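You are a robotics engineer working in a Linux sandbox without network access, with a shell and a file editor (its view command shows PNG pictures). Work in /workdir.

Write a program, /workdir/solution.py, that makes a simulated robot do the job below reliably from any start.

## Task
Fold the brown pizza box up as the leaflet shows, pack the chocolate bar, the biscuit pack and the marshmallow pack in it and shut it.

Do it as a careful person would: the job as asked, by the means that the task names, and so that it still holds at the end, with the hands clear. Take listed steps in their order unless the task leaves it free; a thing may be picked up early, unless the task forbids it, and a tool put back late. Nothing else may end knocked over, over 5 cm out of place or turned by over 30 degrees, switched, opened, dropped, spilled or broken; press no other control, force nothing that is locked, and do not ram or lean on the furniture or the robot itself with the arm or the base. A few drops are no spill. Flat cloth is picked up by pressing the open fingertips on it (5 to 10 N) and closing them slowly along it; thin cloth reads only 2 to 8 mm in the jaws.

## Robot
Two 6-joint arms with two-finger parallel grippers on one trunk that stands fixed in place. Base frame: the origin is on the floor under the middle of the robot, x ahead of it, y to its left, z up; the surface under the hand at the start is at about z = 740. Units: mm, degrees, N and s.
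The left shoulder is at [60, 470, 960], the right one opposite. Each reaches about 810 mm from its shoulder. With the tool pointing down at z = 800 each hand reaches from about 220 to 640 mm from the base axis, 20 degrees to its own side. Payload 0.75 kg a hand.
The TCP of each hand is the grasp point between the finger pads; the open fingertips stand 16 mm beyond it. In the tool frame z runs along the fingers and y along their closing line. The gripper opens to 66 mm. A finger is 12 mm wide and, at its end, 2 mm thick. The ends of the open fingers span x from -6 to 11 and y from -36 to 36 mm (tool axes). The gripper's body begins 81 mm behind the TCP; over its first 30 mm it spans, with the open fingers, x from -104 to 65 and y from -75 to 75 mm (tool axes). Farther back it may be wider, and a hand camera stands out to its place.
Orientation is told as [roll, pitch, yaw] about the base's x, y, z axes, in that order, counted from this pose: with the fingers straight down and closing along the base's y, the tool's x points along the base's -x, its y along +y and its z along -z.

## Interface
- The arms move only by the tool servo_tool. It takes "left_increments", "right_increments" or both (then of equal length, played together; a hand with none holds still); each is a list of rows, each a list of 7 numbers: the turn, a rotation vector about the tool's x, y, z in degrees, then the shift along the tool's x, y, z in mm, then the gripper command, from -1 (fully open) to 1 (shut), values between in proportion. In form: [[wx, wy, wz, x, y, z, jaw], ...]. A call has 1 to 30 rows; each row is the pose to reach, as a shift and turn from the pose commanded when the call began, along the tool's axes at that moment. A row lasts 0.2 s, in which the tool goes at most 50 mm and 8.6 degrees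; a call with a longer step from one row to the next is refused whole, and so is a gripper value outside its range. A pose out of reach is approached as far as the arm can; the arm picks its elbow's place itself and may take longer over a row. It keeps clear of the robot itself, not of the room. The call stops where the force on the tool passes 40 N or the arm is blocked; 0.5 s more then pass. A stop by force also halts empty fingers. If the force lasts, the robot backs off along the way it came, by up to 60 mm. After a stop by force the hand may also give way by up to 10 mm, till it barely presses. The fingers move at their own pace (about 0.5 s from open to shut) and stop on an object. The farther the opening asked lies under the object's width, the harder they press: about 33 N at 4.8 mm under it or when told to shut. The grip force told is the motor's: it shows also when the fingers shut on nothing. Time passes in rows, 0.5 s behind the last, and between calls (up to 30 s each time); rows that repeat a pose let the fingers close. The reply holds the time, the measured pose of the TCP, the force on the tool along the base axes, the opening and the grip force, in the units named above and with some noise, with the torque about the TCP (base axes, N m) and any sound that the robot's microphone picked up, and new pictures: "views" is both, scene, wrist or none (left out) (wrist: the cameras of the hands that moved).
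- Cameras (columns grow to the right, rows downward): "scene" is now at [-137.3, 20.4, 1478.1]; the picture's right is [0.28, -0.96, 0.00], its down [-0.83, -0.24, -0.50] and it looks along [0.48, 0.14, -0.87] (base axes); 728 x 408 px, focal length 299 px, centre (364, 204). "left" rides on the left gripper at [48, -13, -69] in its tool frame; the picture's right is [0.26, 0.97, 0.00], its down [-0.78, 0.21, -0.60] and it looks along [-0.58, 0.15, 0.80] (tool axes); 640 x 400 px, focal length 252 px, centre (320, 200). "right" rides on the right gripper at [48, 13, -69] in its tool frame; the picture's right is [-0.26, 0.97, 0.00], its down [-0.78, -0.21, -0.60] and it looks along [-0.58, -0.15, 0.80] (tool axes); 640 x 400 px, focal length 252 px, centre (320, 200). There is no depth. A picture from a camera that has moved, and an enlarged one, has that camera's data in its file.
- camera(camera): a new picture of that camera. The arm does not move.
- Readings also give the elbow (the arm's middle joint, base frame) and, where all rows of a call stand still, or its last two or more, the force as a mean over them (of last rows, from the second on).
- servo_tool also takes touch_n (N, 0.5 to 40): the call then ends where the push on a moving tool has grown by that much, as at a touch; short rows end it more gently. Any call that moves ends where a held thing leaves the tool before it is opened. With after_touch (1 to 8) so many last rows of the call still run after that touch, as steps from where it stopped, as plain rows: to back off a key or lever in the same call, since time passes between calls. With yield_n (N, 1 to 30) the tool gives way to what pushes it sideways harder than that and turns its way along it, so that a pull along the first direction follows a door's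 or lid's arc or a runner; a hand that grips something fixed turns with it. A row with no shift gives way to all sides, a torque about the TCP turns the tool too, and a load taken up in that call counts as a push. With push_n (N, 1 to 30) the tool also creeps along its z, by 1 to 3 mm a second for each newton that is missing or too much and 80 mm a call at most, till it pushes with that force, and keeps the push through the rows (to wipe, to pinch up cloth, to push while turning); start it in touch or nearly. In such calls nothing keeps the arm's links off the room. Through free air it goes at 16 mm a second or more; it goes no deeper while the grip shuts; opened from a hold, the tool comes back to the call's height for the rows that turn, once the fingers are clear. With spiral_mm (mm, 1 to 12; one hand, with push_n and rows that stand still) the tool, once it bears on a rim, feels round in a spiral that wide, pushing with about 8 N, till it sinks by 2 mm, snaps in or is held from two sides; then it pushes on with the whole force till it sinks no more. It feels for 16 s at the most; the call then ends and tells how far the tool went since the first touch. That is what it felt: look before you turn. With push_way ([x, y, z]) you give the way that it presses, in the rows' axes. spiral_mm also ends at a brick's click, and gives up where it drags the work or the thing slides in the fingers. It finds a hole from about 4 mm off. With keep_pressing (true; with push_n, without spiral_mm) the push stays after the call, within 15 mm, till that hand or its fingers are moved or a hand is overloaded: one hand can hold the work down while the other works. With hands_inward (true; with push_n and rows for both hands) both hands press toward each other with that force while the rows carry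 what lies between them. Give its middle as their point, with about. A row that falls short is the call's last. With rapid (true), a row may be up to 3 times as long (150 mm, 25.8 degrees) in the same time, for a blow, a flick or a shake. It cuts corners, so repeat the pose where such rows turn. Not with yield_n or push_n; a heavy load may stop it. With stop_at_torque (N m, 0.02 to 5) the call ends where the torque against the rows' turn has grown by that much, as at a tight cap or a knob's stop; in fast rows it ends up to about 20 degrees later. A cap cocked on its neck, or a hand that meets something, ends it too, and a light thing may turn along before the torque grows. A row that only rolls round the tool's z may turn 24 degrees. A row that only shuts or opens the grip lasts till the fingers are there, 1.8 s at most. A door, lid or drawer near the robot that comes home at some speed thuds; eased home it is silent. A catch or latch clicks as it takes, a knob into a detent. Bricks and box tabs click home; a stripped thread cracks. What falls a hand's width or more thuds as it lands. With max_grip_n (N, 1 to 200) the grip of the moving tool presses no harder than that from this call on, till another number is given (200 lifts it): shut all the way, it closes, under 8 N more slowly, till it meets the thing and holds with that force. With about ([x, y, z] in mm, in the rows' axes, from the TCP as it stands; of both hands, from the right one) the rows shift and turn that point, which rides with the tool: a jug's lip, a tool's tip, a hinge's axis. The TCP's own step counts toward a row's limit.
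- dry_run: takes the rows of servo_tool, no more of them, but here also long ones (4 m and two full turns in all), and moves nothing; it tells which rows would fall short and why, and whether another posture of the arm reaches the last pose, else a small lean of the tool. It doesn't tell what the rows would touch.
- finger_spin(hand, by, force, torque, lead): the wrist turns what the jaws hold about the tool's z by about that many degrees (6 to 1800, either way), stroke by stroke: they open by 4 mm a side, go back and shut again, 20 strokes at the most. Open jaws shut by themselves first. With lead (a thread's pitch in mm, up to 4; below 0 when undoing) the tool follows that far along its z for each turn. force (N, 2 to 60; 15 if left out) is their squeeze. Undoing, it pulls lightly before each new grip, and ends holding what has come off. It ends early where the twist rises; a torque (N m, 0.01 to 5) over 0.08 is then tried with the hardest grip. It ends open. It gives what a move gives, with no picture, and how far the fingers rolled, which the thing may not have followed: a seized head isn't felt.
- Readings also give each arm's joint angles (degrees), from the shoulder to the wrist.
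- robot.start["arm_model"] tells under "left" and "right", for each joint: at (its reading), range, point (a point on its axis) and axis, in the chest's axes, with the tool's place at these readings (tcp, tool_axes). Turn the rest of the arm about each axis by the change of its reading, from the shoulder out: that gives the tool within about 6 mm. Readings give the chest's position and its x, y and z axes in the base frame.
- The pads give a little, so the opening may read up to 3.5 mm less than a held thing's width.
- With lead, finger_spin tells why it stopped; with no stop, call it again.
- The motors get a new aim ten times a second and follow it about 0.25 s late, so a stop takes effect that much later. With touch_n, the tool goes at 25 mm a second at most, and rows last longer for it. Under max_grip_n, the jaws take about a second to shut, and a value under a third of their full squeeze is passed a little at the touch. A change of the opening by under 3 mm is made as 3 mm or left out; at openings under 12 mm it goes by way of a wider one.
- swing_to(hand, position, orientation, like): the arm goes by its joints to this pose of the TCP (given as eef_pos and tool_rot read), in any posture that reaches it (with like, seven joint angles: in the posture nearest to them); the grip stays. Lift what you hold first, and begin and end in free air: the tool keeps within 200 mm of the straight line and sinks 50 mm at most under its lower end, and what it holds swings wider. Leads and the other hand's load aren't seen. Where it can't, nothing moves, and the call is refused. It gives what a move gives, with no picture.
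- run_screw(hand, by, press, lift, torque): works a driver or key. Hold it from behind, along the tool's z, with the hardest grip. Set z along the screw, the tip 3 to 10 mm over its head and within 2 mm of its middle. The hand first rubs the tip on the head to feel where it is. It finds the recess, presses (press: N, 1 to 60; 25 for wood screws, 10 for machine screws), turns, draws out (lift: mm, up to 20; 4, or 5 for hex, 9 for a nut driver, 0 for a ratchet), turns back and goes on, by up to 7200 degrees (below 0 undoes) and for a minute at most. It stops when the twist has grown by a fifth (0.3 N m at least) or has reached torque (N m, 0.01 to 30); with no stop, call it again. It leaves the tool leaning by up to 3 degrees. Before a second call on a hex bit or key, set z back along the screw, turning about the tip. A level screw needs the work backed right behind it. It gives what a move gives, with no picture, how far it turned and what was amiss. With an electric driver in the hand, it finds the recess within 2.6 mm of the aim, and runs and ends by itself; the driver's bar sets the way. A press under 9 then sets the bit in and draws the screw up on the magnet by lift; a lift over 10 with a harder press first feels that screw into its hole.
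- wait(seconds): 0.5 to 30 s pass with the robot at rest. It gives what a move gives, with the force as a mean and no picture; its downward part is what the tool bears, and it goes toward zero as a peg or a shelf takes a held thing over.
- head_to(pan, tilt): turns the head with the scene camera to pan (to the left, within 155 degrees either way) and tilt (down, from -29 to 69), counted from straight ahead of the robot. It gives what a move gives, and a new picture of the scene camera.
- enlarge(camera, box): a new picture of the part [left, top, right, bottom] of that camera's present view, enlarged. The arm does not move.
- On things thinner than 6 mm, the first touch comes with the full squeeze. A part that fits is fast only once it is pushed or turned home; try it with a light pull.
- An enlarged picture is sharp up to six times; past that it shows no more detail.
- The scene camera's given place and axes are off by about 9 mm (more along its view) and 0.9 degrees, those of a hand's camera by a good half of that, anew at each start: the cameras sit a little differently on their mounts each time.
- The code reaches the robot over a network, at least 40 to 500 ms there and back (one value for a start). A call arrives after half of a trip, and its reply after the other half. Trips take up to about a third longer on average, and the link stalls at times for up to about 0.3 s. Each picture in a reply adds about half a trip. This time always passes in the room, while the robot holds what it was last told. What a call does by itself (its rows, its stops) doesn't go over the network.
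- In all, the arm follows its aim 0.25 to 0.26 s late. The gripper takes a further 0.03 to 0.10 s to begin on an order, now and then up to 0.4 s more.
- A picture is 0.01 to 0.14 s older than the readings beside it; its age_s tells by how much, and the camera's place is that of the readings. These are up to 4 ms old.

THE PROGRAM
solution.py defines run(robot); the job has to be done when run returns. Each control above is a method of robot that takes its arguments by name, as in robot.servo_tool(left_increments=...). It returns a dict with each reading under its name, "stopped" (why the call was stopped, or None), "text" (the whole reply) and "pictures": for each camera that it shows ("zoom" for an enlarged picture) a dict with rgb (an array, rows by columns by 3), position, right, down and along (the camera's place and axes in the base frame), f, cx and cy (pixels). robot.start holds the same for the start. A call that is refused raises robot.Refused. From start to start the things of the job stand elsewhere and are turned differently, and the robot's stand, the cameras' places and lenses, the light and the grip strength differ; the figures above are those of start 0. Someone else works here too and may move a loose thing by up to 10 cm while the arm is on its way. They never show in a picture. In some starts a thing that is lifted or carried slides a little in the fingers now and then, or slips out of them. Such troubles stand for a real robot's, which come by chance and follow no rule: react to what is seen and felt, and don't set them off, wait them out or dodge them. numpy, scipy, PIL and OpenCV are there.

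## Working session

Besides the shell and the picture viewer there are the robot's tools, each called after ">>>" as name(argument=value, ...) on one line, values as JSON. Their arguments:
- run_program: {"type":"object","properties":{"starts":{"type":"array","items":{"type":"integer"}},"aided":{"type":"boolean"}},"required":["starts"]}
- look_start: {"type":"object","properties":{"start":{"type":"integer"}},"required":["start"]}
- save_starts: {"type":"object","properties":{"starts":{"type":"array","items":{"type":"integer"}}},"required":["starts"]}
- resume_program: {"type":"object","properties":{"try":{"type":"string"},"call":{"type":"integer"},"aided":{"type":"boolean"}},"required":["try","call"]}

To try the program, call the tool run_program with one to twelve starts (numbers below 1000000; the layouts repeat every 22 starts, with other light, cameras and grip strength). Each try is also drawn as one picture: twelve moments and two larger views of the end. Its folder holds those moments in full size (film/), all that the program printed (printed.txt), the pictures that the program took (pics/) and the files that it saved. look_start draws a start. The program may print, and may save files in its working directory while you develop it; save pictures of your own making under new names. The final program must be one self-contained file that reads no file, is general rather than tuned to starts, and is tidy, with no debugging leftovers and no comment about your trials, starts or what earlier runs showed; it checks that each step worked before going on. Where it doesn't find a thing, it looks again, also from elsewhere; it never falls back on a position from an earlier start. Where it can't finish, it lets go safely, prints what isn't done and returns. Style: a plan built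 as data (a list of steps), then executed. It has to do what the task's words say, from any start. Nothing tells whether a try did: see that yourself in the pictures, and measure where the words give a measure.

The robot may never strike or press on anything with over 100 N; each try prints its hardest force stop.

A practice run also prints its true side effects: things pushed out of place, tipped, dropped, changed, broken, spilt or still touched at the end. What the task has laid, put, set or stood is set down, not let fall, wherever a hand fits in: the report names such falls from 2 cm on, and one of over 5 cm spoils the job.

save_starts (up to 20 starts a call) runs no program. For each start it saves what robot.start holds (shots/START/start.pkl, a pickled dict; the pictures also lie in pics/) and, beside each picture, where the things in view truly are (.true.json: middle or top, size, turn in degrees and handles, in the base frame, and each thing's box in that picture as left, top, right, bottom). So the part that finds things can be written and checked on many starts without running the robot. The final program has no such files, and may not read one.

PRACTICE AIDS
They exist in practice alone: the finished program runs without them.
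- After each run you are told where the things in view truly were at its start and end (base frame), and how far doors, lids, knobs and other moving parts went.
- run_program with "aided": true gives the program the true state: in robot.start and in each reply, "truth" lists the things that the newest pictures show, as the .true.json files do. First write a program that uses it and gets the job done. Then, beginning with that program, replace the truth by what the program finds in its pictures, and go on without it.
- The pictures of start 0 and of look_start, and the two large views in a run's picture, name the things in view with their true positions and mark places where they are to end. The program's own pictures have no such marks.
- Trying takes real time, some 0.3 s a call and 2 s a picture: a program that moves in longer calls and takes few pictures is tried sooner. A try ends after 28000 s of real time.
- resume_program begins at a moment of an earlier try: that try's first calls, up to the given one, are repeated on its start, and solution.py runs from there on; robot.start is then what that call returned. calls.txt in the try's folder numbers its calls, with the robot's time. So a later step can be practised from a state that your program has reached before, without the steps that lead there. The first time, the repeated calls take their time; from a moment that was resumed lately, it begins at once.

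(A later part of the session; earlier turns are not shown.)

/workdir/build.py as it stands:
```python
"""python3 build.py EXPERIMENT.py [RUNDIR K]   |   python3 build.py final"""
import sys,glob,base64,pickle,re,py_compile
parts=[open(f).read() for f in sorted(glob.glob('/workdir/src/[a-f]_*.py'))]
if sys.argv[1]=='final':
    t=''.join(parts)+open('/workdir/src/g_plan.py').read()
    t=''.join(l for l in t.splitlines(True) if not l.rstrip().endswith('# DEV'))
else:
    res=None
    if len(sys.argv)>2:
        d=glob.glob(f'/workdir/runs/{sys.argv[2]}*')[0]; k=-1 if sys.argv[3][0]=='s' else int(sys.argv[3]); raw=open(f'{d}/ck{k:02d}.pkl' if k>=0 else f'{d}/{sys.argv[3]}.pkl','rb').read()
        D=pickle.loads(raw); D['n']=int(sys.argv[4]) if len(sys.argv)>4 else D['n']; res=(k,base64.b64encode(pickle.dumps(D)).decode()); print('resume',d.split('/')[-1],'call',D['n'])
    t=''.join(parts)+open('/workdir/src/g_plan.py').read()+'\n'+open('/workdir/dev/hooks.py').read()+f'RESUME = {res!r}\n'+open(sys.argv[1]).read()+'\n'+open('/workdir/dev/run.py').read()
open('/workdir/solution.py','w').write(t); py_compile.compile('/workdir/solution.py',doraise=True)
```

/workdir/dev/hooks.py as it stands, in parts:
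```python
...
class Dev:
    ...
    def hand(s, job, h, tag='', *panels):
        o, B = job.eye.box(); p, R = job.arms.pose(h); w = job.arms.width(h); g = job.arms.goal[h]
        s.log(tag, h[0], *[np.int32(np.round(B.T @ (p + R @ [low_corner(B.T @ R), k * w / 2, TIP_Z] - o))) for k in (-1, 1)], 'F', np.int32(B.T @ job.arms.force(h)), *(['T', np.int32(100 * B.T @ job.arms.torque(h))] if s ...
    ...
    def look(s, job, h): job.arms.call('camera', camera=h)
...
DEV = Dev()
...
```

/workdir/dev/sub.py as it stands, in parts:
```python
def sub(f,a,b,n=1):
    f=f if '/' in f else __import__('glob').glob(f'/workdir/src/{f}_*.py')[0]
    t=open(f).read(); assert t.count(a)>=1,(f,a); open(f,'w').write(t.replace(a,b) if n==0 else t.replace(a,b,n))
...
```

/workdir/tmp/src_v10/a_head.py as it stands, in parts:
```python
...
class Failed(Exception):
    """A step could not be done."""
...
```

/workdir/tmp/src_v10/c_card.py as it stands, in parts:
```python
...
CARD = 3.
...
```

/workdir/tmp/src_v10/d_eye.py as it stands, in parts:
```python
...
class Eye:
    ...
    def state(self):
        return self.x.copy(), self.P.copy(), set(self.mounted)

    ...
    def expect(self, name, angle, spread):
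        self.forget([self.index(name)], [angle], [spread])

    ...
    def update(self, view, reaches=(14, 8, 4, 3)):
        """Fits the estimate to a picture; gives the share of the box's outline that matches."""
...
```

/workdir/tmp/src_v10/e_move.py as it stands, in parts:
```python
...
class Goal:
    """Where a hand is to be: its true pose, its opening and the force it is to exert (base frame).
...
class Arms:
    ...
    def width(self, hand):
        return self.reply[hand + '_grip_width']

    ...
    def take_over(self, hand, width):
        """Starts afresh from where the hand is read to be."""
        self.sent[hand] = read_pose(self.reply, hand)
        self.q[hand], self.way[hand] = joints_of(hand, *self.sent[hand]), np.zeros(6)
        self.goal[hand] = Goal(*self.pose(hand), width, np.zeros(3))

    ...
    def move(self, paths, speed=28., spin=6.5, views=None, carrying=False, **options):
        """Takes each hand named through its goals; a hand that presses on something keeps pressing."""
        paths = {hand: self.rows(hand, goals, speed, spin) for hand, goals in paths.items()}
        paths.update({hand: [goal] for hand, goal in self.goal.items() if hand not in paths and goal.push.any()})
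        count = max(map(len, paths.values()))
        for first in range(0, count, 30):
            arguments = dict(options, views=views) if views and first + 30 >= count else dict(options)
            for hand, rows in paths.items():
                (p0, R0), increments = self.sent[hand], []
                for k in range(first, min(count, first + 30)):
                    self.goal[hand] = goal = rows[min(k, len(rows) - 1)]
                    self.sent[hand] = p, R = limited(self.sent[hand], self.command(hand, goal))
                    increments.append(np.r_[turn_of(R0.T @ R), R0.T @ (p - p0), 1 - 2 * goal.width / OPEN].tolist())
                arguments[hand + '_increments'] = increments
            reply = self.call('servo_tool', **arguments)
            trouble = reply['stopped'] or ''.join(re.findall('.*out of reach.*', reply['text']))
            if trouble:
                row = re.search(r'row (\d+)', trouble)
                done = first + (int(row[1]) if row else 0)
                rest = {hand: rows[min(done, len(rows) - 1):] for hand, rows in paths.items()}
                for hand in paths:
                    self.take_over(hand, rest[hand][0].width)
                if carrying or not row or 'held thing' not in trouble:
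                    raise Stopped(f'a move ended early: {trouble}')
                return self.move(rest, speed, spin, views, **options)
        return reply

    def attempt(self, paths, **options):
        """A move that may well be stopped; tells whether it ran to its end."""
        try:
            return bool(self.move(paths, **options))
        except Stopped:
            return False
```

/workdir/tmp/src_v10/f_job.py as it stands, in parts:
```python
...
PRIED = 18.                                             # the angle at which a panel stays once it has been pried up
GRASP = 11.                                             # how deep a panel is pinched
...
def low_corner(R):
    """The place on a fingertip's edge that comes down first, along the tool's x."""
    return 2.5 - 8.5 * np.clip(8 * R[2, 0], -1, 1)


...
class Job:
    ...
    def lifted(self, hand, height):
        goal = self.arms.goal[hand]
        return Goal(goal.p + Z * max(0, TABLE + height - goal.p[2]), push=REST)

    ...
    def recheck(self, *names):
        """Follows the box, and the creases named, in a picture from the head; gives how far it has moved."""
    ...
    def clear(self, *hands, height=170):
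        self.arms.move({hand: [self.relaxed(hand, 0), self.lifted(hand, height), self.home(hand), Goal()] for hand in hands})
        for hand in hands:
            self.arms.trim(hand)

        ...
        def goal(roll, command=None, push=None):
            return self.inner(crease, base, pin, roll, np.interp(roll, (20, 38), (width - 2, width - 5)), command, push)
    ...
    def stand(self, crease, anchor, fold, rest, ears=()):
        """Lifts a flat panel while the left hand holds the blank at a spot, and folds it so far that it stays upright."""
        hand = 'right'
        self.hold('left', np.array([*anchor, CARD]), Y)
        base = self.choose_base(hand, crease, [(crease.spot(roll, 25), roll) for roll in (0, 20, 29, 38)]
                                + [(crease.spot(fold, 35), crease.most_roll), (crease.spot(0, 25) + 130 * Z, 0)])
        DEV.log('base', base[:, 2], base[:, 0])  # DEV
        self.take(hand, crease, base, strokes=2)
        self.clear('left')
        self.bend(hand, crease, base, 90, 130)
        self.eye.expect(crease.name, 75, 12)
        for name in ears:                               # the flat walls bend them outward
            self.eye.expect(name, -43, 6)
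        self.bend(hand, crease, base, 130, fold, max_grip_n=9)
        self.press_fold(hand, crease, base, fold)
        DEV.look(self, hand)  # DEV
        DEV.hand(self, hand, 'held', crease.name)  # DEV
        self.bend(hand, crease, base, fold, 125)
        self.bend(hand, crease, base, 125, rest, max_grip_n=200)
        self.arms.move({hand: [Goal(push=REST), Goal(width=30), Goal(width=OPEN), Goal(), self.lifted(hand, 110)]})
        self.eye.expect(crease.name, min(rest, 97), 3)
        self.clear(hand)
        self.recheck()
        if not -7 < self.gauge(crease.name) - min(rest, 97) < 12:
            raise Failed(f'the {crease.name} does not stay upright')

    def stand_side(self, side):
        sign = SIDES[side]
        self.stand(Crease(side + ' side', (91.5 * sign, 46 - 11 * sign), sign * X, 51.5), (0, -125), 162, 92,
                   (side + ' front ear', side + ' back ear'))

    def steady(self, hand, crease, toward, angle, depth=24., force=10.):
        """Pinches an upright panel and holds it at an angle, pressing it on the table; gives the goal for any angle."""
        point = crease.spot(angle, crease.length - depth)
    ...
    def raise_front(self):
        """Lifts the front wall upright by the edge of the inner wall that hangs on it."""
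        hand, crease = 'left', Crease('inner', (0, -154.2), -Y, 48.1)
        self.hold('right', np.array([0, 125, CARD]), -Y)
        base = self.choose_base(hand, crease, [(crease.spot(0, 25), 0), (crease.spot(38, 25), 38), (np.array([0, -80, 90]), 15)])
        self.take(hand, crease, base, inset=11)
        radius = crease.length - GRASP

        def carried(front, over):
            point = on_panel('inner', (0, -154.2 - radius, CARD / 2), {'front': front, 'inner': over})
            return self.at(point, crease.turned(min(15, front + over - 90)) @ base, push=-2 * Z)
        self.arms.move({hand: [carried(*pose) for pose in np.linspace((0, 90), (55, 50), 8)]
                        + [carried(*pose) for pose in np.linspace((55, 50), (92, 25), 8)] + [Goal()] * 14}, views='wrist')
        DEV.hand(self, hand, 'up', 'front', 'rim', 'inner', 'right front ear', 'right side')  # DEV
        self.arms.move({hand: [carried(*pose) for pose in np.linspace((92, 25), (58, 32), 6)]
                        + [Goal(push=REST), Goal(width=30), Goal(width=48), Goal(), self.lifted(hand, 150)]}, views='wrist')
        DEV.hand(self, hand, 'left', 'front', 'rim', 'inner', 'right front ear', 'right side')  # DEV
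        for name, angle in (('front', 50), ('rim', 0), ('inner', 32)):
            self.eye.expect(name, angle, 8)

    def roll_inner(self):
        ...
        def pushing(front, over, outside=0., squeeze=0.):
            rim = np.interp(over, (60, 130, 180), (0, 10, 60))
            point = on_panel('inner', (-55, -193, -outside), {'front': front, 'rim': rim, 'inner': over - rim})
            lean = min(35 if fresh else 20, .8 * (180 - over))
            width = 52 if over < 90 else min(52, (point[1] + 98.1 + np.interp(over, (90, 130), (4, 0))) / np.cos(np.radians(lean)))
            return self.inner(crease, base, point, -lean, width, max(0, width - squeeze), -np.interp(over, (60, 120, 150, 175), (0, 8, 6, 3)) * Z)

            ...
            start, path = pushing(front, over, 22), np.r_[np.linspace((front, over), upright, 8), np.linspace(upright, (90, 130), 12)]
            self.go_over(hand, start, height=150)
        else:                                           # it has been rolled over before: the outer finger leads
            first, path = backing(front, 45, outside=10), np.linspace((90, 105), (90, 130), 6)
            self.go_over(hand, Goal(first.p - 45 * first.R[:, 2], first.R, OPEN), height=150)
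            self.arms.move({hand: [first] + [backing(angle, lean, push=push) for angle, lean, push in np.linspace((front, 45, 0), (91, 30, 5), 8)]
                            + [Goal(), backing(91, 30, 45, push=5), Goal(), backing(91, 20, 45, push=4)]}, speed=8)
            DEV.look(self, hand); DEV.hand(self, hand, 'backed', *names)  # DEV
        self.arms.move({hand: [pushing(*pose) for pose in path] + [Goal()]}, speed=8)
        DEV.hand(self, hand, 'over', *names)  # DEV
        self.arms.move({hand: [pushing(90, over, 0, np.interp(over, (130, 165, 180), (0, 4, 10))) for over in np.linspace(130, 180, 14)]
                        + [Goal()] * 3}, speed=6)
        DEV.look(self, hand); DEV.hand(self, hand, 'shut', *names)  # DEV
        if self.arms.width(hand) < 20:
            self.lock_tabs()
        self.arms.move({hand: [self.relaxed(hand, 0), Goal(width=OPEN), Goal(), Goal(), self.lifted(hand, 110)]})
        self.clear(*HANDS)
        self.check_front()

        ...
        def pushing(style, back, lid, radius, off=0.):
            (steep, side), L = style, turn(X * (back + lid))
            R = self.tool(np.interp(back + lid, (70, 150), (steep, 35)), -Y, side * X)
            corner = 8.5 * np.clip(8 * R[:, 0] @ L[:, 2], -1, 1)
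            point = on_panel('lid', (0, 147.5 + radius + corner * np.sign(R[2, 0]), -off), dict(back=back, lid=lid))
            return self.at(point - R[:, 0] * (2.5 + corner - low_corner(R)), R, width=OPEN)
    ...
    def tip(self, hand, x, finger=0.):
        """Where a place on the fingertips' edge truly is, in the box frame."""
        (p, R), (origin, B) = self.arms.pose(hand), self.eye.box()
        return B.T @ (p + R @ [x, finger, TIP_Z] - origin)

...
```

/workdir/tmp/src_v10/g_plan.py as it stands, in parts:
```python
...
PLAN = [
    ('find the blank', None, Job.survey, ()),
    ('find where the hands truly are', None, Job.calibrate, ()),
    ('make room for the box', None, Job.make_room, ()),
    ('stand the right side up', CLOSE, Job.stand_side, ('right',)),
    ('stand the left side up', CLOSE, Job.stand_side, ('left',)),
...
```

```bash
cd /workdir && cat src/d_eye.py
```

```text
# --------------------------------------------------------------------------------------------- seeing

BROWN, GREY, GREEN = (.16, -.27), (0, .02), (-.2, -.17)  # card, robot's plate and table: logs of red and blue over green
CELL = 4.
MAP = np.dstack(np.mgrid[100:900:CELL, -600:600:CELL])  # x and y of each cell in a map of the table


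def disc(radius):
    return cv2.getStructuringElement(cv2.MORPH_ELLIPSE, (2 * radius + 1,) * 2)


def beyond_box(yaw, size):
    """For a patch of a map, how far each cell lies outside a turned rectangle in its middle."""
    return (abs(np.dstack(np.mgrid[-24:25, -24:25]) * CELL @ turn(Z * yaw)[:2, :2]) - np.array(size) / 2).max(2)


def cells(points):
    """Where points lie on a map: column, row."""
    return (points[..., 1::-1] - MAP[0, 0, ::-1]) / CELL


def footprint(hulls):
    """A map with 1 under these convex pieces."""
    mask = np.zeros(MAP.shape[:2], np.uint8)
    for hull in hulls:
        cv2.fillConvexPoly(mask, cv2.convexHull(np.int32(np.round(cells(hull)))), 1)
    return mask


def share_of(values, shape):
    """For each cell of a map, the weighted mean of its values under a shape that is laid there."""
    return cv2.filter2D(values, -1, np.float32(shape / abs(shape).sum()), borderType=cv2.BORDER_CONSTANT)


class View:
    """A picture with its camera's data (a hand camera's in the tool frame) and the readings of the arms."""

    def __init__(self, camera, picture, reply, gains):
        self.camera, self.rgb = camera, np.asarray(picture['rgb'])
        self.size = np.array(self.rgb.shape[1::-1])
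        self.f, self.centre = picture['f'], np.array([picture['cx'], picture['cy']]) - .5
        self.p = np.array(picture['position'], float)
        self.C = Rotation.from_matrix(np.c_[picture['right'], picture['down'], picture['along']]).as_matrix()
        self.q = {hand: joints_of(hand, *read_pose(reply, hand)) for hand in HANDS}
        self.widths = {hand: reply[hand + '_grip_width'] for hand in HANDS}
        self.open = camera in HANDS and self.widths[camera] > 65.3
        if camera in HANDS:
            p, R = read_pose(reply, camera)
            self.p, self.C = R.T @ (self.p - p), R.T @ self.C
        self.hidden = np.zeros(2 * self.size[::-1], np.uint8)
        self.develop(gains)

    def develop(self, gains):
        self.smooth = cv2.GaussianBlur(np.float32(self.rgb * gains), (0, 0), .8) + 6
        red, self.green, blue = cv2.split(self.smooth)
        self.redness, self.blueness = np.log(red / self.green), np.log(blue / self.green)
        self.brown = 2 * red - self.green - blue
        self.tone = np.clip(np.minimum(self.redness, -.04 - self.blueness) / .08, -1, 1)    # 1 on card, -1 off it

    def project(self, pose, points):
        d = (points - pose[0]) @ pose[1]
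        return self.centre + self.f * d[..., :2] / np.maximum(d[..., 2:], 1)

    def normals(self, pose, points, ways):
        uv = self.project(pose, points)
        n = (self.project(pose, points + .2 * ways) - uv)[:, ::-1] * [1, -1]
        return uv, n / (np.linalg.norm(n, axis=1)[:, None] + 1e-9)

    @staticmethod
    def sample(image, uv):
        uv = np.float32(uv)
        return cv2.remap(image, uv[..., 0], uv[..., 1], cv2.INTER_LINEAR)

    def profiles(self, image, uv, n, steps):
        line = uv[:, None] + n[:, None] * steps[:, None]
        return np.mean([self.sample(image, line + o * n[:, None, ::-1] * [1, -1]) for o in (-1.5, 0, 1.5)], 0)

    def silhouette(self, pose, hulls):
        """Convex pieces as this camera should see them, drawn at twice the picture's size."""
        mask = np.zeros(2 * self.size[::-1], np.uint8)
        for Q in hulls:
            depth = (Q - pose[0]) @ pose[1][:, 2] - 20
            a, b = np.nonzero((depth[:, None] > 0) & (depth <= 0))
            Q = np.vstack([Q[depth > 0], Q[a] + (Q[b] - Q[a]) * (depth[a] / (depth[a] - depth[b]))[:, None]])
            if len(Q) > 2:
                cv2.fillConvexPoly(mask, cv2.convexHull(np.int32(self.project(pose, Q) * 8 + 2)), 1, shift=2)
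        return mask

    def card_edges(self, pose, frames, reach):
        """Matches the outline of the blank with steps from card to table: samples, normals, places found."""
        mask, points = self.silhouette(pose, card_hulls(frames)), place(frames, EDGE_PANEL, EDGE_POINT)
        uv, n = self.normals(pose, points, place(frames, EDGE_PANEL, EDGE_POINT + EDGE_WAY) - points)

        def covered(d, mask=mask):
            at = np.clip(np.round((uv + n * d) * 2 + .5), 0, 2 * self.size - 1).astype(int)
            return mask[at[:, 1], at[:, 0]] > 0
        n *= np.where(covered(3), -1, 1)[:, None]
        seen = np.nonzero(((points - pose[0]) @ pose[1][:, 2] > 30) & (uv > 6).all(1) & (uv < self.size - 7).all(1)
                          & covered(-2) & ~(covered(1) | covered(3) | covered(5) | covered(0, self.hidden)))[0]
        uv, n, self.expected = uv[seen], n[seen], len(seen)
        if not len(seen):
            return seen, n, uv
        steps = np.arange(-reach - 4, reach + 4.1, .5)
        tone = self.profiles(self.tone, uv, n, steps)
        total, k, rows = np.cumsum(tone, 1), np.arange(8, len(steps) - 8), np.arange(len(seen))
        score = np.minimum(total[:, k - 1] - total[:, k - 8], total[:, k] - total[:, k + 7]) / 7
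        score *= (tone[:, k] > 0) & (tone[:, k + 1] <= 0)
        best = np.argmax((score > .2) * (1.5 - abs(steps[k]) / reach + .3 * score), 1)
        uv = uv + n * steps[k[best], None]
        fall = -np.diff(self.profiles(self.brown, uv, n, np.arange(-4, 3.1, .5)))
        fall = np.maximum(fall - .4 * fall.max(1)[:, None], 0) + 1e-6
        uv += n * (fall @ np.arange(-3.75, 3, .5) / fall.sum(1))[:, None]
        found = (score[rows, best] > .2) & (self.sample(self.hidden, 2 * uv[None])[0] == 0)
        return seen[found], n[found], uv[found]

    def finger_normals(self, mount):
        uv, n = self.normals(mount, FINGER_POINT, FINGER_WAY)
        return uv, n * np.sign(((uv - self.project(mount, FINGER_INSIDE)) * n).sum(1))[:, None]

    def finger_edges(self, mount, reach=4):
        uv, n = self.finger_normals(mount)
        steps = np.arange(-reach - 1, reach + 1.1, .25)
        light = self.profiles(self.green, uv, n, steps)
        rise = light[:, 8:] - light[:, :-8]
        weight = np.maximum(rise - .6 * rise.max(1)[:, None], 0)
        shift = (weight * steps[4:-4]).sum(1) / (weight.sum(1) + 1e-9)
        found = np.nonzero(rise.max(1) > 25)[0]
        return found, n[found], (uv + n * shift[:, None])[found]

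    def find_fingers(self):
        """The shift of the camera on its mount at which the open fingertips are where the picture has them."""
        n = self.finger_normals((self.p, self.C))[1]
        grid = np.stack(np.meshgrid(*[np.arange(-r, r + .1) for r in (12, 11, 18)]), -1).reshape(-1, 1, 3)
        uv = self.project((self.p, self.C), FINGER_POINT - grid)
        light = np.log(self.green)
        contrast = np.clip(self.sample(light, uv + 2.5 * n) - self.sample(light, uv - 2.5 * n), -.6, .6)
        return grid[contrast.mean(1).argmax(), 0]


class Eye:
    """One running estimate, with its covariance, of all that the pictures tell.

    It holds the scene camera's error, each arm's joint offsets and camera mount, the pose of the box
    and the angle of each crease.
    """
    ERROR = {'scene': np.arange(0, 6), 'left': np.arange(6, 18), 'right': np.arange(18, 30)}
    BOX, ANGLES = np.arange(30, 33), np.arange(33, 33 + len(NAMES))

    def __init__(self):
        arm = [1.2, .7, .7, 2, 2, 2, 4, 4, 7, .4, .4, .4]
        spread = np.array([6, 6, 12, .7, .7, .7] + 2 * arm + [.01] * (3 + len(NAMES)))
        self.x, self.P = np.zeros(len(spread)), np.diag(spread ** 2)
        self.mounted, self.limp, self.gains = set(), set(), {camera: np.ones(3) for camera in self.ERROR}
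        self.carried = []

    def see(self, camera, picture, reply):
        return View(camera, picture, reply, self.gains[camera])

    def balance(self, view, hulls, colour):
        """Takes the colour cast out of a camera's pictures, by a thing whose colour is known."""
        light = np.log(view.rgb[view.silhouette(self.camera(view), hulls)[::2, ::2] > 0] + 1.)
        if len(light) > 500:
            self.gains[view.camera] = np.exp([colour[0], 0, colour[1]] - np.median(light - light[:, 1:2], 0))
            view.develop(self.gains[view.camera])

    def state(self):
        return self.x.copy(), self.P.copy(), set(self.mounted)

    def restore(self, state):
        self.x, self.P, self.mounted = (part.copy() for part in state)

    def offsets(self, hand):
        return self.x[self.ERROR[hand][:6]]

    def box(self, x=None):
        cx, cy, yaw = (self.x if x is None else x)[self.BOX]
        return np.array([cx, cy, TABLE]), turn(Z * yaw)

    def box_hulls(self, pose=None):
        cx, cy, yaw = self.x[self.BOX] if pose is None else pose
        return [hull @ turn(Z * yaw).T + [cx, cy, TABLE] for hull in card_hulls(panel_frames(self.x[self.ANGLES]))]

    def index(self, name):
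        return self.ANGLES[NAMES.index(name)]

    def angle(self, name):
        return self.x[self.index(name)]

    def doubt(self, name):
        return self.P[self.index(name), self.index(name)] ** .5

    def expect(self, name, angle, spread):
        self.forget([self.index(name)], [angle], [spread])

    def forget(self, indices, values, spreads):
        self.x[indices], self.P[indices], self.P[:, indices] = values, 0, 0
        self.P[indices, indices] = np.square(spreads)

    def loosen(self, shift, yaw):
        """Allows for the box, and the panels that hang in the air, having moved."""
        self.P[self.BOX, self.BOX] += np.square([shift, shift, yaw])
        for name in self.limp:
            self.P[self.index(name), self.index(name)] += 25

    def slacken(self, hand):
        """Allows for an arm's joint offsets having changed with its posture."""
        joints = self.ERROR[hand][:6]
        self.P[joints, joints] += np.square([.15, .15, .15, .4, .4, .4])

    def mount(self, view, x):
        e = x[self.ERROR[view.camera]]
        return view.p + e[6:9], turn(e[9:]) @ view.C

    def camera(self, view, x=None):
        """Where the camera of a view truly is, in the base frame."""
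        x = self.x if x is None else x
        e = x[self.ERROR[view.camera]]
        if view.camera == 'scene':
            return view.p + view.C @ e[:3], view.C @ turn(e[3:])
        (p, R), (pm, C) = chain(view.camera, view.q[view.camera] + e[:6])[:2], self.mount(view, x)
        return p + R @ pm, R @ C

    def scene(self, view, x):
        """The camera in the box frame and the panels' frames; x ends with this picture's own small error."""
        (p, C), (origin, B) = self.camera(view, x), self.box(x)
        return (B.T @ (p + x[-6:-3] - origin), B.T @ turn(x[-3:]) @ C), panel_frames(x[self.ANGLES])

    def hide_arms(self, view):
        hulls = [hull for hand in HANDS for k, hull in enumerate(arm_hulls(hand, view.q[hand] + self.offsets(hand), view.widths[hand]))
                 if hand != view.camera or k < 2] + [PLATE_HULL] + self.carried
        view.hidden = cv2.dilate(view.silhouette(self.camera(view), hulls), np.ones((17, 17)))

    def update(self, view, reaches=(14, 8, 4, 3)):
        """Fits the estimate to a picture; gives the share of the box's outline that matches."""
        if view.open and view.camera not in self.mounted:
            self.forget(self.ERROR[view.camera][6:9], view.find_fingers(), [2, 2, 3])
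            self.mounted.add(view.camera)
        self.hide_arms(view)
        own = np.array([.3] * 3 + [.1] * 3) * (1 if view.camera in HANDS else .1)
        prior = np.r_[self.x, np.zeros(6)]
        known = np.diag(np.r_[self.x * 0, own ** -2])
        known[:-6, :-6] = np.linalg.inv(self.P)
        x, free = prior.copy(), np.r_[self.ERROR[view.camera], self.BOX, self.ANGLES, -6:0]
        for reach in reaches:
            seen, normal, goal = view.card_edges(*self.scene(view, x), reach)
            tips = view.finger_edges(self.mount(view, x)) if view.open else None

            def misses(x):
                pose, frames = self.scene(view, x)
                miss = ((view.project(pose, place(frames, EDGE_PANEL[seen], EDGE_POINT[seen])) - goal) * normal).sum(1)
                if tips:
                    uv = view.project(self.mount(view, x), FINGER_POINT[tips[0]])
                    miss = np.r_[miss, ((uv - tips[2]) * tips[1]).sum(1)]
                return miss
            start, first = x, misses(x)
            J = np.zeros((len(first), len(x)))
            for i in free:
                J[:, i] = (misses(x + .01 * np.eye(len(x))[i]) - first) / .01
            for scale in np.geomspace(reach / 2, max(reach / 6, .7), 5):
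                miss = first + J @ (x - start)
                weight = (1 + (miss / scale) ** 2) ** -2 / (6.3 * scale)
                A = known + J.T @ (J * weight[:, None])
                x = x - np.linalg.solve(A, J.T @ (weight * miss) + known @ (x - prior))
        self.x, self.P = x[:-6], np.linalg.inv(A)[:-6, :-6]
        share = (abs(miss[:len(seen)]) < 1.5).sum() / max(10, view.expected)
        self.share = share  # DEV
        self.last = view, x, goal, miss[:len(seen)]  # DEV
        return share

    def calibrate(self, views):
        """Fits pictures from the two hands in turn, three times over; gives their shares, a column for each hand."""
        spread = self.P.copy()
        for k, view in enumerate(views):
            if k < 2:
                self.balance(view, self.box_hulls(), BROWN)
            view.develop(self.gains[view.camera])
            self.update(view, (14, 8, 4, 3) if k > 1 else (36, 24, 14, 8, 4, 3))
        for order in (-1, 1):
            self.P = spread.copy()
            shares = [self.update(view) for view in views[::order]]
        return np.reshape(shares, (-1, 2))

    def flutes(self, view, name, angles):
        """The angle, among these, at which the panel's cut edge shows its flutes best; None if it shows at none."""
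        ends = np.c_[CUT_EDGES[name], [CARD / 2] * 2]
        points = np.linspace(*ends, int(np.linalg.norm(ends[1] - ends[0])))
        light, x, ripple = np.log(view.smooth.sum(2)), np.r_[self.x, np.zeros(6)], []
        for x[self.index(name)] in angles:
            pose, frames = self.scene(view, x)
            uv = view.project(pose, place(frames, [NAMES.index(name)] * len(points), points))[None]
            line, seen = view.sample(light, uv)[0], view.sample(view.hidden, 2 * uv)[0] == 0
            swing = np.minimum(abs(line - cv2.blur(line, (1, 9))[:, 0]), .2)
            ripple.append((swing * seen).sum() / max(seen.sum(), 20))
        ripple = np.array(ripple)
        weight = np.maximum(ripple - .6 * ripple.max(), 0) * (abs(angles - angles[ripple.argmax()]) < 8)
        self.ripple = ripple  # DEV
        if ripple.max() > max(.055, 4 * np.median(ripple)):
            return weight @ angles / weight.sum()

    def overlap(self, view, x):
        """How much of the box's outline, as it should be seen, is filled with card."""
        pose, frames = self.scene(view, np.r_[x, np.zeros(6)])
        return (view.tone * (view.silhouette(pose, card_hulls(frames)) > view.hidden)[::2, ::2]).sum()

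    def search(self, view, names, shift):
        """Tries the box in many places and these creases at many angles, for a start from which a fit succeeds."""
        self.hide_arms(view)
        steps = [([self.index(name)], np.arange(*SWING.get(name, (-5, 125)), 5.)[:, None], 0) for name in names]
        if {'back', 'lid'} <= set(names):
            steps.insert(0, ([self.index('back'), self.index('lid')], np.mgrid[0:91:10, -10:91:10].reshape(2, -1).T, 0))
        steps += [([i], np.linspace(-span, span, 13)[:, None], 1) for i, span in zip(self.BOX, (shift, shift, shift / 4))]
        for _ in range(3):
            for i, values, relative in steps:
                tries = np.tile(self.x, (len(values) + 1, 1))
                tries[1:, i] = values + relative * self.x[i]
                self.x = max(tries, key=lambda x: self.overlap(view, x) - view.f / 2400 * abs(x[i] - self.x[i]).sum())
        for name in names:
            self.expect(name, self.angle(name), max(5, self.doubt(name)))

    def table_map(self, view, image, height=0.):
        """A picture laid on the table, as a map."""
        return view.sample(image, view.project(self.camera(view), np.dstack([MAP, np.full(MAP.shape[:2], TABLE + height)])))

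    def find_box(self, view, turns):
        """Seeks the box all over the table, folded as it is thought to be and turned by these angles; gives the fit, up to 1."""
        self.hide_arms(view)
        card = (view.redness > 0) & (view.redness < .33) & (view.blueness < -.1) & (view.blueness > -.55)
        seen = self.table_map(view, np.float32((card * 1. - (view.redness < GREEN[0] / 2)) * (view.hidden[::2, ::2] == 0)), CARD)
        lens, hulls = self.camera(view)[0] - self.box()[0] - CARD * Z, card_hulls(panel_frames(self.x[self.ANGLES]))
        best = (-np.inf,)
        for yaw in self.x[self.BOX[2]] + turns:
            shape = np.zeros((201, 201), np.uint8)
            for hull in hulls:
                rays = hull @ turn(Z * yaw).T - CARD * Z - lens
                shadow = lens[:2] - rays[:, :2] * lens[2] / rays[:, 2:]
                cv2.fillConvexPoly(shape, cv2.convexHull(np.int32(np.round(shadow[:, ::-1] / CELL + 100))), 1)
            score = share_of(seen, 2. * shape - cv2.dilate(shape, np.ones((9, 9))))
            best = max(best, (score.max(), *MAP[np.unravel_index(score.argmax(), score.shape)], yaw))
        self.forget(self.BOX, best[1:], [20, 20, 4])
        return best[0]

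    def in_sight(self, view):
        """The pixels that show neither the robot nor the box."""
        self.hide_arms(view)
        box = cv2.dilate(view.silhouette(self.camera(view), self.box_hulls()), np.ones((7, 7)))
        return (box | view.hidden)[::2, ::2] == 0

    def solid(self, view, height=0.):
        """A map with 1 wherever a thing shows on the table, other than the box."""
        return np.float32(self.table_map(view, np.float32(self.in_sight(view) & (view.redness > GREEN[0] / 2)), height) > .5)

    def bulk(self, view):
        """The same for things that are too large for a pack, as the leaflet is."""
        solid = self.solid(view)
        return solid * cv2.dilate(cv2.erode(solid, disc(18)), disc(27))

    def bare(self, view):
        """The same for the bare table; the floor beside it is darker, or less green."""
        green = np.float32(self.in_sight(view) & (np.hypot(view.redness - GREEN[0], view.blueness - GREEN[1]) < .08))
        green, light = self.table_map(view, green) > .5, self.table_map(view, np.log(view.green))
        around = green & (np.linalg.norm(MAP - self.x[self.BOX[:2]], axis=2) < 350)
        return np.float32(green & (abs(light - np.median(light[around])) < .28))

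    def pack_colour(self, view, name):
        """For each pixel: 1 if it has the colour of that pack, -1 if that of the table, else 0."""
        glare = view.rgb[..., 0] > 246                  # its red is stronger than the picture tells
        red, blue = np.where(glare, .06, view.redness - BROWN[0]), view.blueness - BROWN[1]
        hue, (low, high) = blue - np.minimum(red, .1), PACKS[name][1]
        return np.float32(np.where((red < -.14) & (red + blue < 0), -1, (low < hue) & (hue < high) & (red > -.12)))

    def seek_pack(self, view, name, colour):
        """The place that has most of that pack's colour, and least around it that is not the table: x, y, yaw."""
        own = self.table_map(view, np.float32(colour > 0), 12) * (1 - cv2.dilate(self.bulk(view), disc(3))) * (MAP[..., 0] > PLATE[0])
        other, best = self.solid(view, 12), (-np.inf,)
        for yaw in range(0, 180, 6):
            beyond = beyond_box(yaw, PACKS[name][0][:2])
            score = share_of(own, beyond < 0) - .8 * share_of(other, (beyond > 14) & (beyond < 30))
            best = max(best, (score.max(), *MAP[np.unravel_index(score.argmax(), score.shape)], yaw))
        return np.array(best[1:], float)

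    def fit_pack(self, view, name, pose=None):
        """Shifts a pack's outline till it covers most of its colour; gives the pose and how well it fits, up to 1."""
        colour, camera = self.pack_colour(view, name) * self.in_sight(view), self.camera(view)
        pose = self.seek_pack(view, name, colour) if pose is None else pose

        def cover(pose):
            mask = view.silhouette(camera, [pack_hull(name, pose)])[::2, ::2] > 0
            return colour[mask].sum(), max((view.hidden[::2, ::2][mask] == 0).sum(), .85 * mask.sum(), 250)
        for step in (12, 8, 5, 3, 3, 2, 1, 1, .5):
            for way in (turn(Z * pose[2]) * [1, 1, .7]).T:
                pose = max((pose + k * step * way for k in (0, -1, 1)), key=lambda pose: cover(pose)[0])
        return pose, np.divide(*cover(pose))

    def in_tray(self, view, name):
        """How much of that pack's top shows in the tray, up to about 1. Card in shade is as yellow as a pack, but darker."""
        (origin, B), (length, width, _) = self.box(), PACKS[name][0]
        self.hide_arms(view)
        box, tray = [(view.silhouette(self.camera(view), hulls) > view.hidden)[::2, ::2]
                     for hulls in (self.box_hulls(), [block((-89, -89, 54), (89, 89, 54)) @ B.T + origin])]
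        light, blue = view.green / np.median(view.green[box]), view.blueness - BROWN[1]
        own = (self.pack_colour(view, name) > 0) & ((blue > .38) | (light > 1.45) | (light > 1.1) & (abs(blue) > .12))
        return own[tray].sum() / max(1, tray.sum()) * 178 ** 2 / (length * width)
```

```bash
cd /workdir && ./L 102_start318 262 300 170; echo; ./L 102_start323 236 262 170; echo; ./L 102_start316 318 350 170
```

```text
263 seat -1.3 -40 l [3 -211 -1] [1 -145 1] F [-5 6 21] w 66.1 g 1.6 inner -0.0
265 stage l [4 -201 5] [2 -147 1] F [1 -3 26] w 54.0 g 12.9 inner 4.6
266 stage l [3 -200 10] [2 -148 1] F [1 -2 26] w 53.6 g 12.9 inner 7.3
267 stage l [3 -199 15] [2 -148 1] F [3 -5 29] w 53.6 g 12.3 inner 10.1
268 stage l [3 -197 20] [2 -148 1] F [4 -7 29] w 53.2 g 10.8 inner 13.0
269 stage l [0 -188 40] [0 -147 8] F [10 -15 26] w 52.4 g 11.3 inner 22.9
270 rolled l [-1 -211 26] [-1 -146 25] F [-3 3 -3] w 65.7 g 0.1 inner 6.4
271 pried box [419.8 -44.9 181.1] 0.83 [421.0, -57.0, 742.0] 180.0 0 inner 7~2/6 rfe 89~3/84 rbe 83~2/84 ls 93~0/92 lfe 87~2/85 lbe 86~1/87
272 pinched l [0 -154 40] [0 -154 40] F [3 -5 1] w 0.0 g 22.9 inner 6.8
281 seat -1.8 -34 l [4 -210 -1] [2 -144 1] F [-2 4 18] w 66.1 g 1.3 inner 6.8
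283 stage l [4 -201 5] [3 -148 1] F [3 -3 24] w 53.2 g 11.5 inner 12.0
284 stage l [4 -200 11] [3 -148 1] F [4 -5 24] w 53.2 g 10.8 inner 15.3
285 stage l [4 -199 15] [3 -148 1] F [5 -6 27] w 52.8 g 12.2 inner 18.5
286 stage l [3 -197 21] [2 -148 2] F [3 -3 28] w 52.4 g 11.6 inner 22.0
287 stage l [0 -188 42] [0 -146 10] F [10 -13 27] w 52.1 g 12.5 inner 29.5
288 rolled l [0 -209 26] [-1 -143 26] F [-4 6 -3] w 65.7 g 0.0 inner 10.4
289 pried box [425. -49. 179.5] 0.93 [426.0, -61.0, 742.0] 179.0 0 inner 11~2/10 rfe 89~3/84 rbe 83~2/84 ls 93~0/92 lfe 87~1/85 lbe 86~1/87
290 pinched l [-5 -156 47] [-5 -154 47] F [5 -7 10] w 1.9 g 33.3 inner 78.1
291 up l [-5 -84 95] [-5 -82 95] F [5 -10 0] w 2.7 g 32.5 front 72.3 rim 4.6 inner 50.3 rfe 88.3 rs 89.0
292 left l [1 -97 134] [1 -49 134] F [5 -7 0] w 47.9 g 0.1 front 37.8 rim 1.4 inner 42.0 rfe 84.8 rs 89.0
292 ck9 box [425. -49. 179.5] 0.93 [428.0, -62.0, 742.0] 178.0 0 front 50~8/38 rim 0~8/1 inner 32~8/42 rfe 89~3/85 rbe 83~2/84 ls 93~0/90 lfe 87~1/86 lbe 86~1/87
292 == 10 roll the inner wall over and lock its tabs t 712.5
295 over l [-58 -62 45] [-58 -97 20] F [2 -1 8] w 42.9 g 9.4 front 77.3 rim 9.1 inner 113.7 rfe 88.8 rs 88.9 lfe 88.8 ls 89.6
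297 shut l [-56 -84 23] [-56 -96 23] F [1 0 5] w 11.4 g 32.5 front 90.7 rim 45.5 inner 128.1 rfe 90.1 rs 88.9 lfe 90.1 ls 91.5

236 hold [0. -6.2 -7.9] r [35 126 0] [-31 126 0] F [-3 -4 20] w 65.8 g 0.0
246 seat -1.8 -34 l [2 -145 2] [3 -211 -1] F [-1 1 19] w 66.0 g 0.5 inner -0.0
248 stage l [3 -149 2] [4 -201 6] F [4 -7 27] w 51.5 g 11.5 inner 7.2
249 stage l [3 -149 2] [4 -200 11] F [4 -7 27] w 51.4 g 11.7 inner 9.8
250 stage l [3 -149 2] [4 -199 15] F [5 -8 27] w 51.3 g 11.2 inner 12.7
251 stage l [3 -150 2] [4 -197 20] F [7 -9 28] w 51.0 g 12.7 inner 16.5
252 stage l [3 -150 3] [4 -189 34] F [9 -12 20] w 49.8 g 11.1 inner 35.9
253 rolled l [-1 -146 26] [-1 -211 26] F [-4 4 -3] w 65.6 g 0.0 inner 13.4
254 pried box [422.3 -49.7 181.4] 0.91 [420.0, -54.0, 742.0] 181.0 0 inner 14~1/13 rfe 86~2/82 rbe 84~2/85 ls 94~0/92 lfe 87~1/85 lbe 85~1/86
255 pinched l [-2 -153 44] [-2 -155 44] F [4 -7 7] w 1.9 g 32.4 inner 76.9
256 up l [-1 -79 96] [-1 -82 97] F [6 -10 1] w 2.4 g 32.6 front 85.6 rim 0.3 inner 28.3 rfe 89.2 rs 87.6
257 left l [1 -49 131] [1 -97 131] F [5 -7 0] w 47.9 g 0.1 front 45.6 rim 1.0 inner 39.8 rfe 84.5 rs 87.6
257 ck9 box [422.3 -49.7 181.4] 0.91 [421.0, -55.0, 742.0] 181.0 0 front 50~8/46 inner 32~8/40 rs 89~2/88 rfe 86~2/84 rbe 84~2/84 ls 94~0/90 lfe 87~1/87 lbe 85~1/86
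257 == 10 roll the inner wall over and lock its tabs t 603.4
259 over l [-55 -65 35] [-55 -99 12] F [-1 1 1] w 41.4 g 1.8 front 86.5 rim 11.0 inner 122.0 rfe 89.3 rs 87.6 lfe 89.4 ls 89.7
261 shut l [-51 -87 17] [-52 -95 17] F [3 -4 0] w 8.1 g 25.4 front 90.5 rim 58.0 inner 121.3 rfe 90.0 rs 87.6 lfe 90.0 ls 90.2

321 left r [-68 128 102] [-111 128 102] F [-2 -1 -3] w 43.7 g 0.1 lbe 86.8 ls 90.8
323 gauge left side 92.0 0.11 92.6 90.8
323 gauge left back ear 86.6 0.16 87.9 86.8
323 ck8 box [410. -10.7 176.8] 0.99 [413.0, -7.0, 742.0] 177.0 0 rfe 87~2/86 rbe 86~2/84 lfe 87~1/87 lbe 87~3/87
323 == 9 raise the front wall t 797.7
323 station [414. -16. 178.] [410. -10.7 176.8] [0.1 0. ]
328 hold [0. -6.2 -7.9] r [32 129 0] [-34 129 0] F [-4 -5 17] w 65.5 g 0.1
337 seat -1.8 -30 l [0 -210 0] [-2 -145 2] F [0 0 22] w 65.5 g 0.1 inner -0.0
339 stage l [0 -200 7] [-1 -148 3] F [5 -6 26] w 52.3 g 12.4 inner 7.1
340 stage l [0 -199 12] [-1 -148 3] F [6 -6 25] w 51.9 g 12.2 inner 10.2
341 stage l [0 -199 16] [-1 -148 3] F [5 -5 26] w 51.9 g 11.2 inner 12.7
342 stage l [0 -196 21] [-1 -148 3] F [8 -7 27] w 51.5 g 13.3 inner 16.9
343 stage l [0 -188 34] [0 -148 3] F [7 -8 18] w 50.3 g 11.8 inner 35.6
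344 rolled l [-2 -210 26] [-3 -144 26] F [-5 4 -3] w 65.9 g 0.1 inner 13.5
345 pried box [409.9 -12.2 176.4] 0.79 [413.0, -8.0, 742.0] 177.0 0 inner 13~1/14 rfe 87~2/86 rbe 86~2/84 ls 93~0/91 lfe 87~1/87 lbe 88~1/87
346 pinched l [-3 -154 44] [-3 -152 44] F [5 -5 8] w 2.0 g 33.9 inner 80.3
347 up l [-2 -84 96] [-2 -81 95] F [6 -9 2] w 2.7 g 32.6 front 79.3 rim 2.3 inner 39.1 rfe 88.8 rs 88.8
348 left l [2 -98 130] [2 -50 130] F [5 -5 0] w 48.0 g 0.1 front 42.2 rim 1.4 inner 42.0 rfe 86.4 rs 88.8
348 ck9 box [409.9 -12.2 176.4] 0.79 [414.0, -9.0, 741.0] 176.0 0 front 50~8/42 rim 0~8/1 inner 32~8/42 rfe 87~2/86 rbe 86~2/84 ls 93~0/90 lfe 87~1/87 lbe 88~1/87
348 == 10 roll the inner wall over and lock its tabs t 868.1
```

```bash
cd /workdir && for r in 093 102; do echo == $r; for d in runs/${r}_start*; do grep -E "^[0-9]+ +(pinched|pinched anew|up) l" $d/log.txt | sed 's/  */ /g; s/\[ /[/g' | sed -E 's/^[0-9]+ //; s/ rfe.*//; s/\] \[[^]]*\] F/] F/' | tr '\n' '|' | cut -c1-260; echo; done; done; grep -E "ck[0-9]" runs/102_start318/log.txt | sed 's/  */ /g; s/\[ /[/g' | cut -c1-80
```

```text
== 093
pinched l [-2 -153 43] F [3 -4 5] w 2.0 g 33.5 inner 75.9|up l [-2 -78 97] F [0 1 6] w 2.5 g 33.4 front 90.1 rim -0.8 inner 23.0|

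pinched l [0 -153 43] F [4 -4 2] w 1.9 g 31.7 inner 74.5|up l [0 -82 96] F [4 -7 2] w 1.9 g 32.4 front 88.9 rim -1.2 inner 20.8|

pinched l [-2 -153 43] F [5 -5 7] w 2.2 g 22.0 inner 77.3|up l [-3 -81 95] F [5 -11 0] w 3.0 g 22.3 front 81.3 rim 2.0 inner 35.6|

pinched l [-2 -153 42] F [4 -6 4] w 2.0 g 29.9 inner 76.5|up l [-1 -80 95] F [2 -2 4] w 2.3 g 30.0 front 89.3 rim -1.0 inner 22.5|

pinched l [-3 -152 45] F [5 -6 9] w 1.9 g 32.9 inner 79.8|up l [-2 -81 95] F [5 -8 0] w 2.7 g 33.0 front 78.7 rim 2.8 inner 40.3|

pinched l [1 -155 39] F [4 -5 2] w 1.8 g 32.8 inner 69.5|up l [0 -84 93] F [7 -11 1] w 2.1 g 33.0 front 90.5 rim 0.0 inner 16.2|

pinched l [-2 -153 44] F [6 -5 6] w 1.9 g 32.0 inner 76.3|up l [-1 -83 95] F [4 -6 1] w 2.5 g 32.2 front 82.9 rim 1.4 inner 30.3|

pinched l [-1 -151 42] F [4 -4 2] w 1.9 g 31.9 inner 73.8|up l [1 -82 94] F [4 -7 0] w 1.9 g 32.0 front 90.5 rim -1.6 inner 19.0|

pinched l [-3 -155 46] F [5 -5 8] w 2.0 g 33.1 inner 76.9|up l [0 -82 95] F [7 -11 1] w 2.5 g 32.9 front 78.9 rim 2.7 inner 39.3|

pinched l [-3 -153 44] F [4 -5 5] w 2.1 g 27.0 inner 76.4|up l [-3 -79 95] F [6 -10 2] w 2.8 g 27.8 front 83.6 rim 1.4 inner 33.0|

pinched l [-5 -154 46] F [4 -6 10] w 2.0 g 33.0 inner 77.9|up l [-3 -81 96] F [5 -7 1] w 2.4 g 33.1 front 77.9 rim 3.0 inner 40.9|

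pinched l [-2 -154 44] F [4 -5 5] w 2.1 g 31.3 inner 75.6|up l [-1 -80 95] F [5 -8 3] w 3.0 g 31.1 front 81.4 rim 2.0 inner 35.3|

== 102
pinched l [-3 -158 41] F [3 -5 1] w 5.8 g 5.5 inner 54.4|pinched anew l [1 -149 41] F [2 0 1] w 1.9 g 33.2 inner 70.7|up l [-8 -86 96] F [0 -5 1] w 1.9 g 32.9 front 45.1 rim 5.9 inner 50.6|

pinched l [1 -154 41] F [6 -8 2] w 1.8 g 33.4 inner 71.3|up l [0 -84 94] F [5 -10 1] w 1.9 g 33.7 front 90.5 rim -0.8 inner 16.7|

pinched l [-2 -152 43] F [4 -5 5] w 2.0 g 20.7 inner 77.1|up l [0 -78 94] F [5 -9 0] w 3.4 g 21.3 front 84.6 rim 1.4 inner 33.1|

pinched l [-3 -153 43] F [4 -5 4] w 1.9 g 33.0 inner 75.3|up l [-2 -79 97] F [6 -10 1] w 2.2 g 33.0 front 88.6 rim -0.9 inner 22.4|

pinched l [-4 -153 45] F [3 -6 6] w 2.0 g 28.7 inner 77.0|up l [-2 -79 95] F [5 -9 1] w 2.8 g 29.3 front 83.5 rim 1.5 inner 33.6|

pinched l [-3 -154 44] F [5 -5 8] w 2.0 g 33.9 inner 80.3|up l [-2 -84 96] F [6 -9 2] w 2.7 g 32.6 front 79.3 rim 2.3 inner 39.1|

pinched l [0 -154 40] F [3 -5 1] w 0.0 g 22.9 inner 6.8|pinched l [-5 -156 47] F [5 -7 10] w 1.9 g 33.3 inner 78.1|up l [-5 -84 95] F [5 -10 0] w 2.7 g 32.5 front 72.3 rim 4.6 inner 50.3|

pinched l [-2 -153 43] F [4 -5 4] w 1.9 g 33.0 inner 75.5|up l [0 -79 96] F [5 -10 1] w 2.3 g 33.1 front 88.9 rim -0.7 inner 23.5|

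pinched l [-2 -153 44] F [4 -7 7] w 1.9 g 32.4 inner 76.9|up l [-1 -79 96] F [6 -10 1] w 2.4 g 32.6 front 85.6 rim 0.3 inner 28.3|

pinched l [-3 -153 42] F [2 -4 3] w 1.9 g 32.8 inner 74.5|up l [-3 -80 96] F [2 -2 5] w 2.1 g 32.3 front 90.5 rim -1.3 inner 20.0|

pinched l [-2 -152 43] F [5 -6 6] w 2.1 g 22.9 inner 77.6|up l [-1 -78 95] F [3 -6 1] w 3.0 g 23.3 front 86.1 rim 0.7 inner 29.4|

pinched l [1 -155 39] F [4 -5 2] w 1.9 g 33.2 inner 67.8|up l [-3 -84 91] F [0 0 2] w 2.0 g 33.1 front 90.5 rim 0.1 inner 15.9|

4 ck0 box [385.4 -78.4 203. ] 0.99 [385.0, -90.0, 741.0] 203.0 0 
11 ck1 box [383.1 -78.9 204.1] 0.99 [385.0, -90.0, 741.0] 203.0 0 
12 ck2 box [383.1 -78.9 204.1] 0.99 [385.0, -90.0, 741.0] 203.0 0 
98 ck3 box [420. -44.9 183.4] 0.92 [421.0, -57.0, 742.0] 183.0 0 rim 0~0/1 rfe -
171 ck4 box [403.1 -45.2 179.7] 0.95 [405.0, -57.0, 742.0] 179.0 0 rs 91~1/92 rf
199 ck5 box [420.8 -49. 180.1] 0.96 [422.0, -61.0, 742.0] 179.0 0 rfe 89~3/84 rb
215 ck6 box [420.8 -49.4 180.3] 0.95 [422.0, -61.0, 742.0] 179.0 0 rfe 89~3/84 r
231 ck7 box [423. -44.7 181.5] 0.95 [425.0, -56.0, 742.0] 181.0 0 rfe 89~3/84 rb
247 ck8 box [418.9 -43.6 181.5] 0.97 [420.0, -55.0, 742.0] 181.0 0 rfe 89~3/84 r
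292 ck9 box [425. -49. 179.5] 0.93 [428.0, -62.0, 742.0] 178.0 0 front 50~8/38 r
322 ck10 box [425.6 -49.8 180.1] 0.83 [427.0, -62.0, 742.0] 179.0 0 rbe 83~2/84 
358 ck11 box [424.4 -47.8 180.3] 0.92 [426.0, -59.0, 742.0] 179.0 0 back 1~1/1 l
429 ck12 box [417.9 -48.5 174.8] 0.93 [419.0, -59.0, 742.0] 174.0 0 back 3~1/3 l
504 ck13 box [423.6 -40.7 181.1] 0.9 [426.0, -51.0, 742.0] 180.0 0 back 1~1/2 li
517 ck14 box [422.1 -38.1 181.2] 0.95 [424.0, -48.0, 742.0] 180.0 0 back 25~1/26
529 ck15 box [424.6 -37.1 180.5] 0.9 [426.0, -48.0, 741.0] 179.0 0 back 24~1/26 
548 ck16 box [427.6 -38. 180.1] 0.93 [429.0, -49.0, 741.0] 179.0 0 back 24~1/26 
560 ck17 box [426.8 -38.1 180.4] 0.95 [429.0, -49.0, 741.0] 180.0 0 back 24~1/26
607 ck18 box [426. -37. 180.1] 0.96 [428.0, -48.0, 741.0] 179.0 0 back 88~0/88 l
```

```bash
cd /workdir && cat dev/sub.py && cat > tmp/e.py <<'EOF'
exec(open('dev/sub.py').read())
sub('e', """        paths.update({hand: [goal] for hand, goal in self.goal.items() if hand not in paths and goal.push.any()})
""", """        holding = {hand: goal for hand, goal in self.goal.items() if hand not in paths and goal.push.any()}
        paths.update({hand: [goal] for hand, goal in holding.items()})
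""")
sub('e', """                    self.take_over(hand, rest[hand][0].width)
""", """                    self.take_over(hand, rest[hand][0].width)
                self.goal.update(holding)
""")
sub('e', "a hand that presses on something keeps pressing.", "a hand that presses on something keeps pressing, even after a stop.")
sub('f', """        radius = crease.length - GRASP

        def carried(front, over):""", """        radius = np.clip(self.tip(hand, low_corner(base))[2] - CARD / 2, crease.length - GRASP, crease.length - 4)

        def carried(front, over):""")
sub('f', """np.linspace((55, 50), (92, 25), 8)] + [Goal()] * 14}, views='wrist')
""", """np.linspace((55, 50), (92, 25), 8)] + [Goal()] * 14})
        DEV.look(self, hand)  # DEV
""")
sub('f', """Goal(width=48), Goal(), self.lifted(hand, 150)]}, views='wrist')
""", """Goal(width=48), Goal(), self.lifted(hand, 150)]})
        DEV.look(self, hand)  # DEV
""")
sub('f', """        for name, angle in (('front', 50), ('rim', 0), ('inner', 32)):
            self.eye.expect(name, angle, 8)
""", """        self.clear(hand)
        self.check_raised()

    def check_raised(self):
        for name, angle, spread in (('front', 47, 8), ('rim', 1, 1), ('inner', 38, 3)):
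            self.eye.expect(name, angle, spread)
        self.recheck('front')
        DEV.state(self, 'raised')  # DEV
        if self.eye.angle('front') < 28:
            self.eye.expect('inner', PRIED, 15)
            raise Failed('the front wall does not stay up')
""")
sub('f', """        self.arms.move({hand: [pushing(*pose) for pose in path] + [Goal()]}, speed=8)
        DEV.hand(self, hand, 'over', *names)  # DEV
        self.arms.move({hand: [pushing(90, over, 0, np.interp(over, (130, 165, 180), (0, 4, 10))) for over in np.linspace(130, 180, 14)]
                        + [Goal()] * 3}, speed=6)
        DEV.look(self, hand); DEV.hand(self, hand, 'shut', *names)  # DEV
        if self.arms.width(hand) < 20:
""", """        moved = self.arms.attempt({hand: [pushing(*pose) for pose in path] + [Goal()]}, speed=8)
        DEV.hand(self, hand, 'over', *names)  # DEV
        down = [pushing(90, over, 0, np.interp(over, (130, 165, 180), (0, 4, 10))) for over in np.linspace(130, 180, 14)]
        moved = moved and self.arms.attempt({hand: down + [Goal()] * 3}, speed=6)
        DEV.look(self, hand); DEV.hand(self, hand, 'shut', *names)  # DEV
        if moved and 4 < self.arms.width(hand) < 20:
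""")
EOF
python3 tmp/e.py && cat > dev/x102.py <<'EOF'
PLAN[11:] = []
EOF
python3 build.py dev/all.py && K=1 timeout 500 python3 dev/fake2.py 0 8 2>&1 | tail -20
```

```text
def sub(f,a,b,n=1):
    f=f if '/' in f else __import__('glob').glob(f'/workdir/src/{f}_*.py')[0]
    t=open(f).read(); assert t.count(a)>=1,(f,a); open(f,'w').write(t.replace(a,b) if n==0 else t.replace(a,b,n))
def cut(f,a,b,new):
    """replace from the start of a up to (not including) b"""
    f=f if '/' in f else __import__('glob').glob(f'/workdir/src/{f}_*.py')[0]
    t=open(f).read(); i=t.index(a); j=t.index(b,i+1) if b else len(t); open(f,'w').write(t[:i]+new+t[j:])
start 0 calls 514 pics 167 s 784  
start 8 calls 558 pics 192 s 861 309r:far592 479l:far600 481l:far594 483l:far594,sh67 484l:far601 5
```

```bash
cd /workdir && python3 build.py dev/x102.py 102_start308 8
```

```text
resume 102_start308 call 294
```

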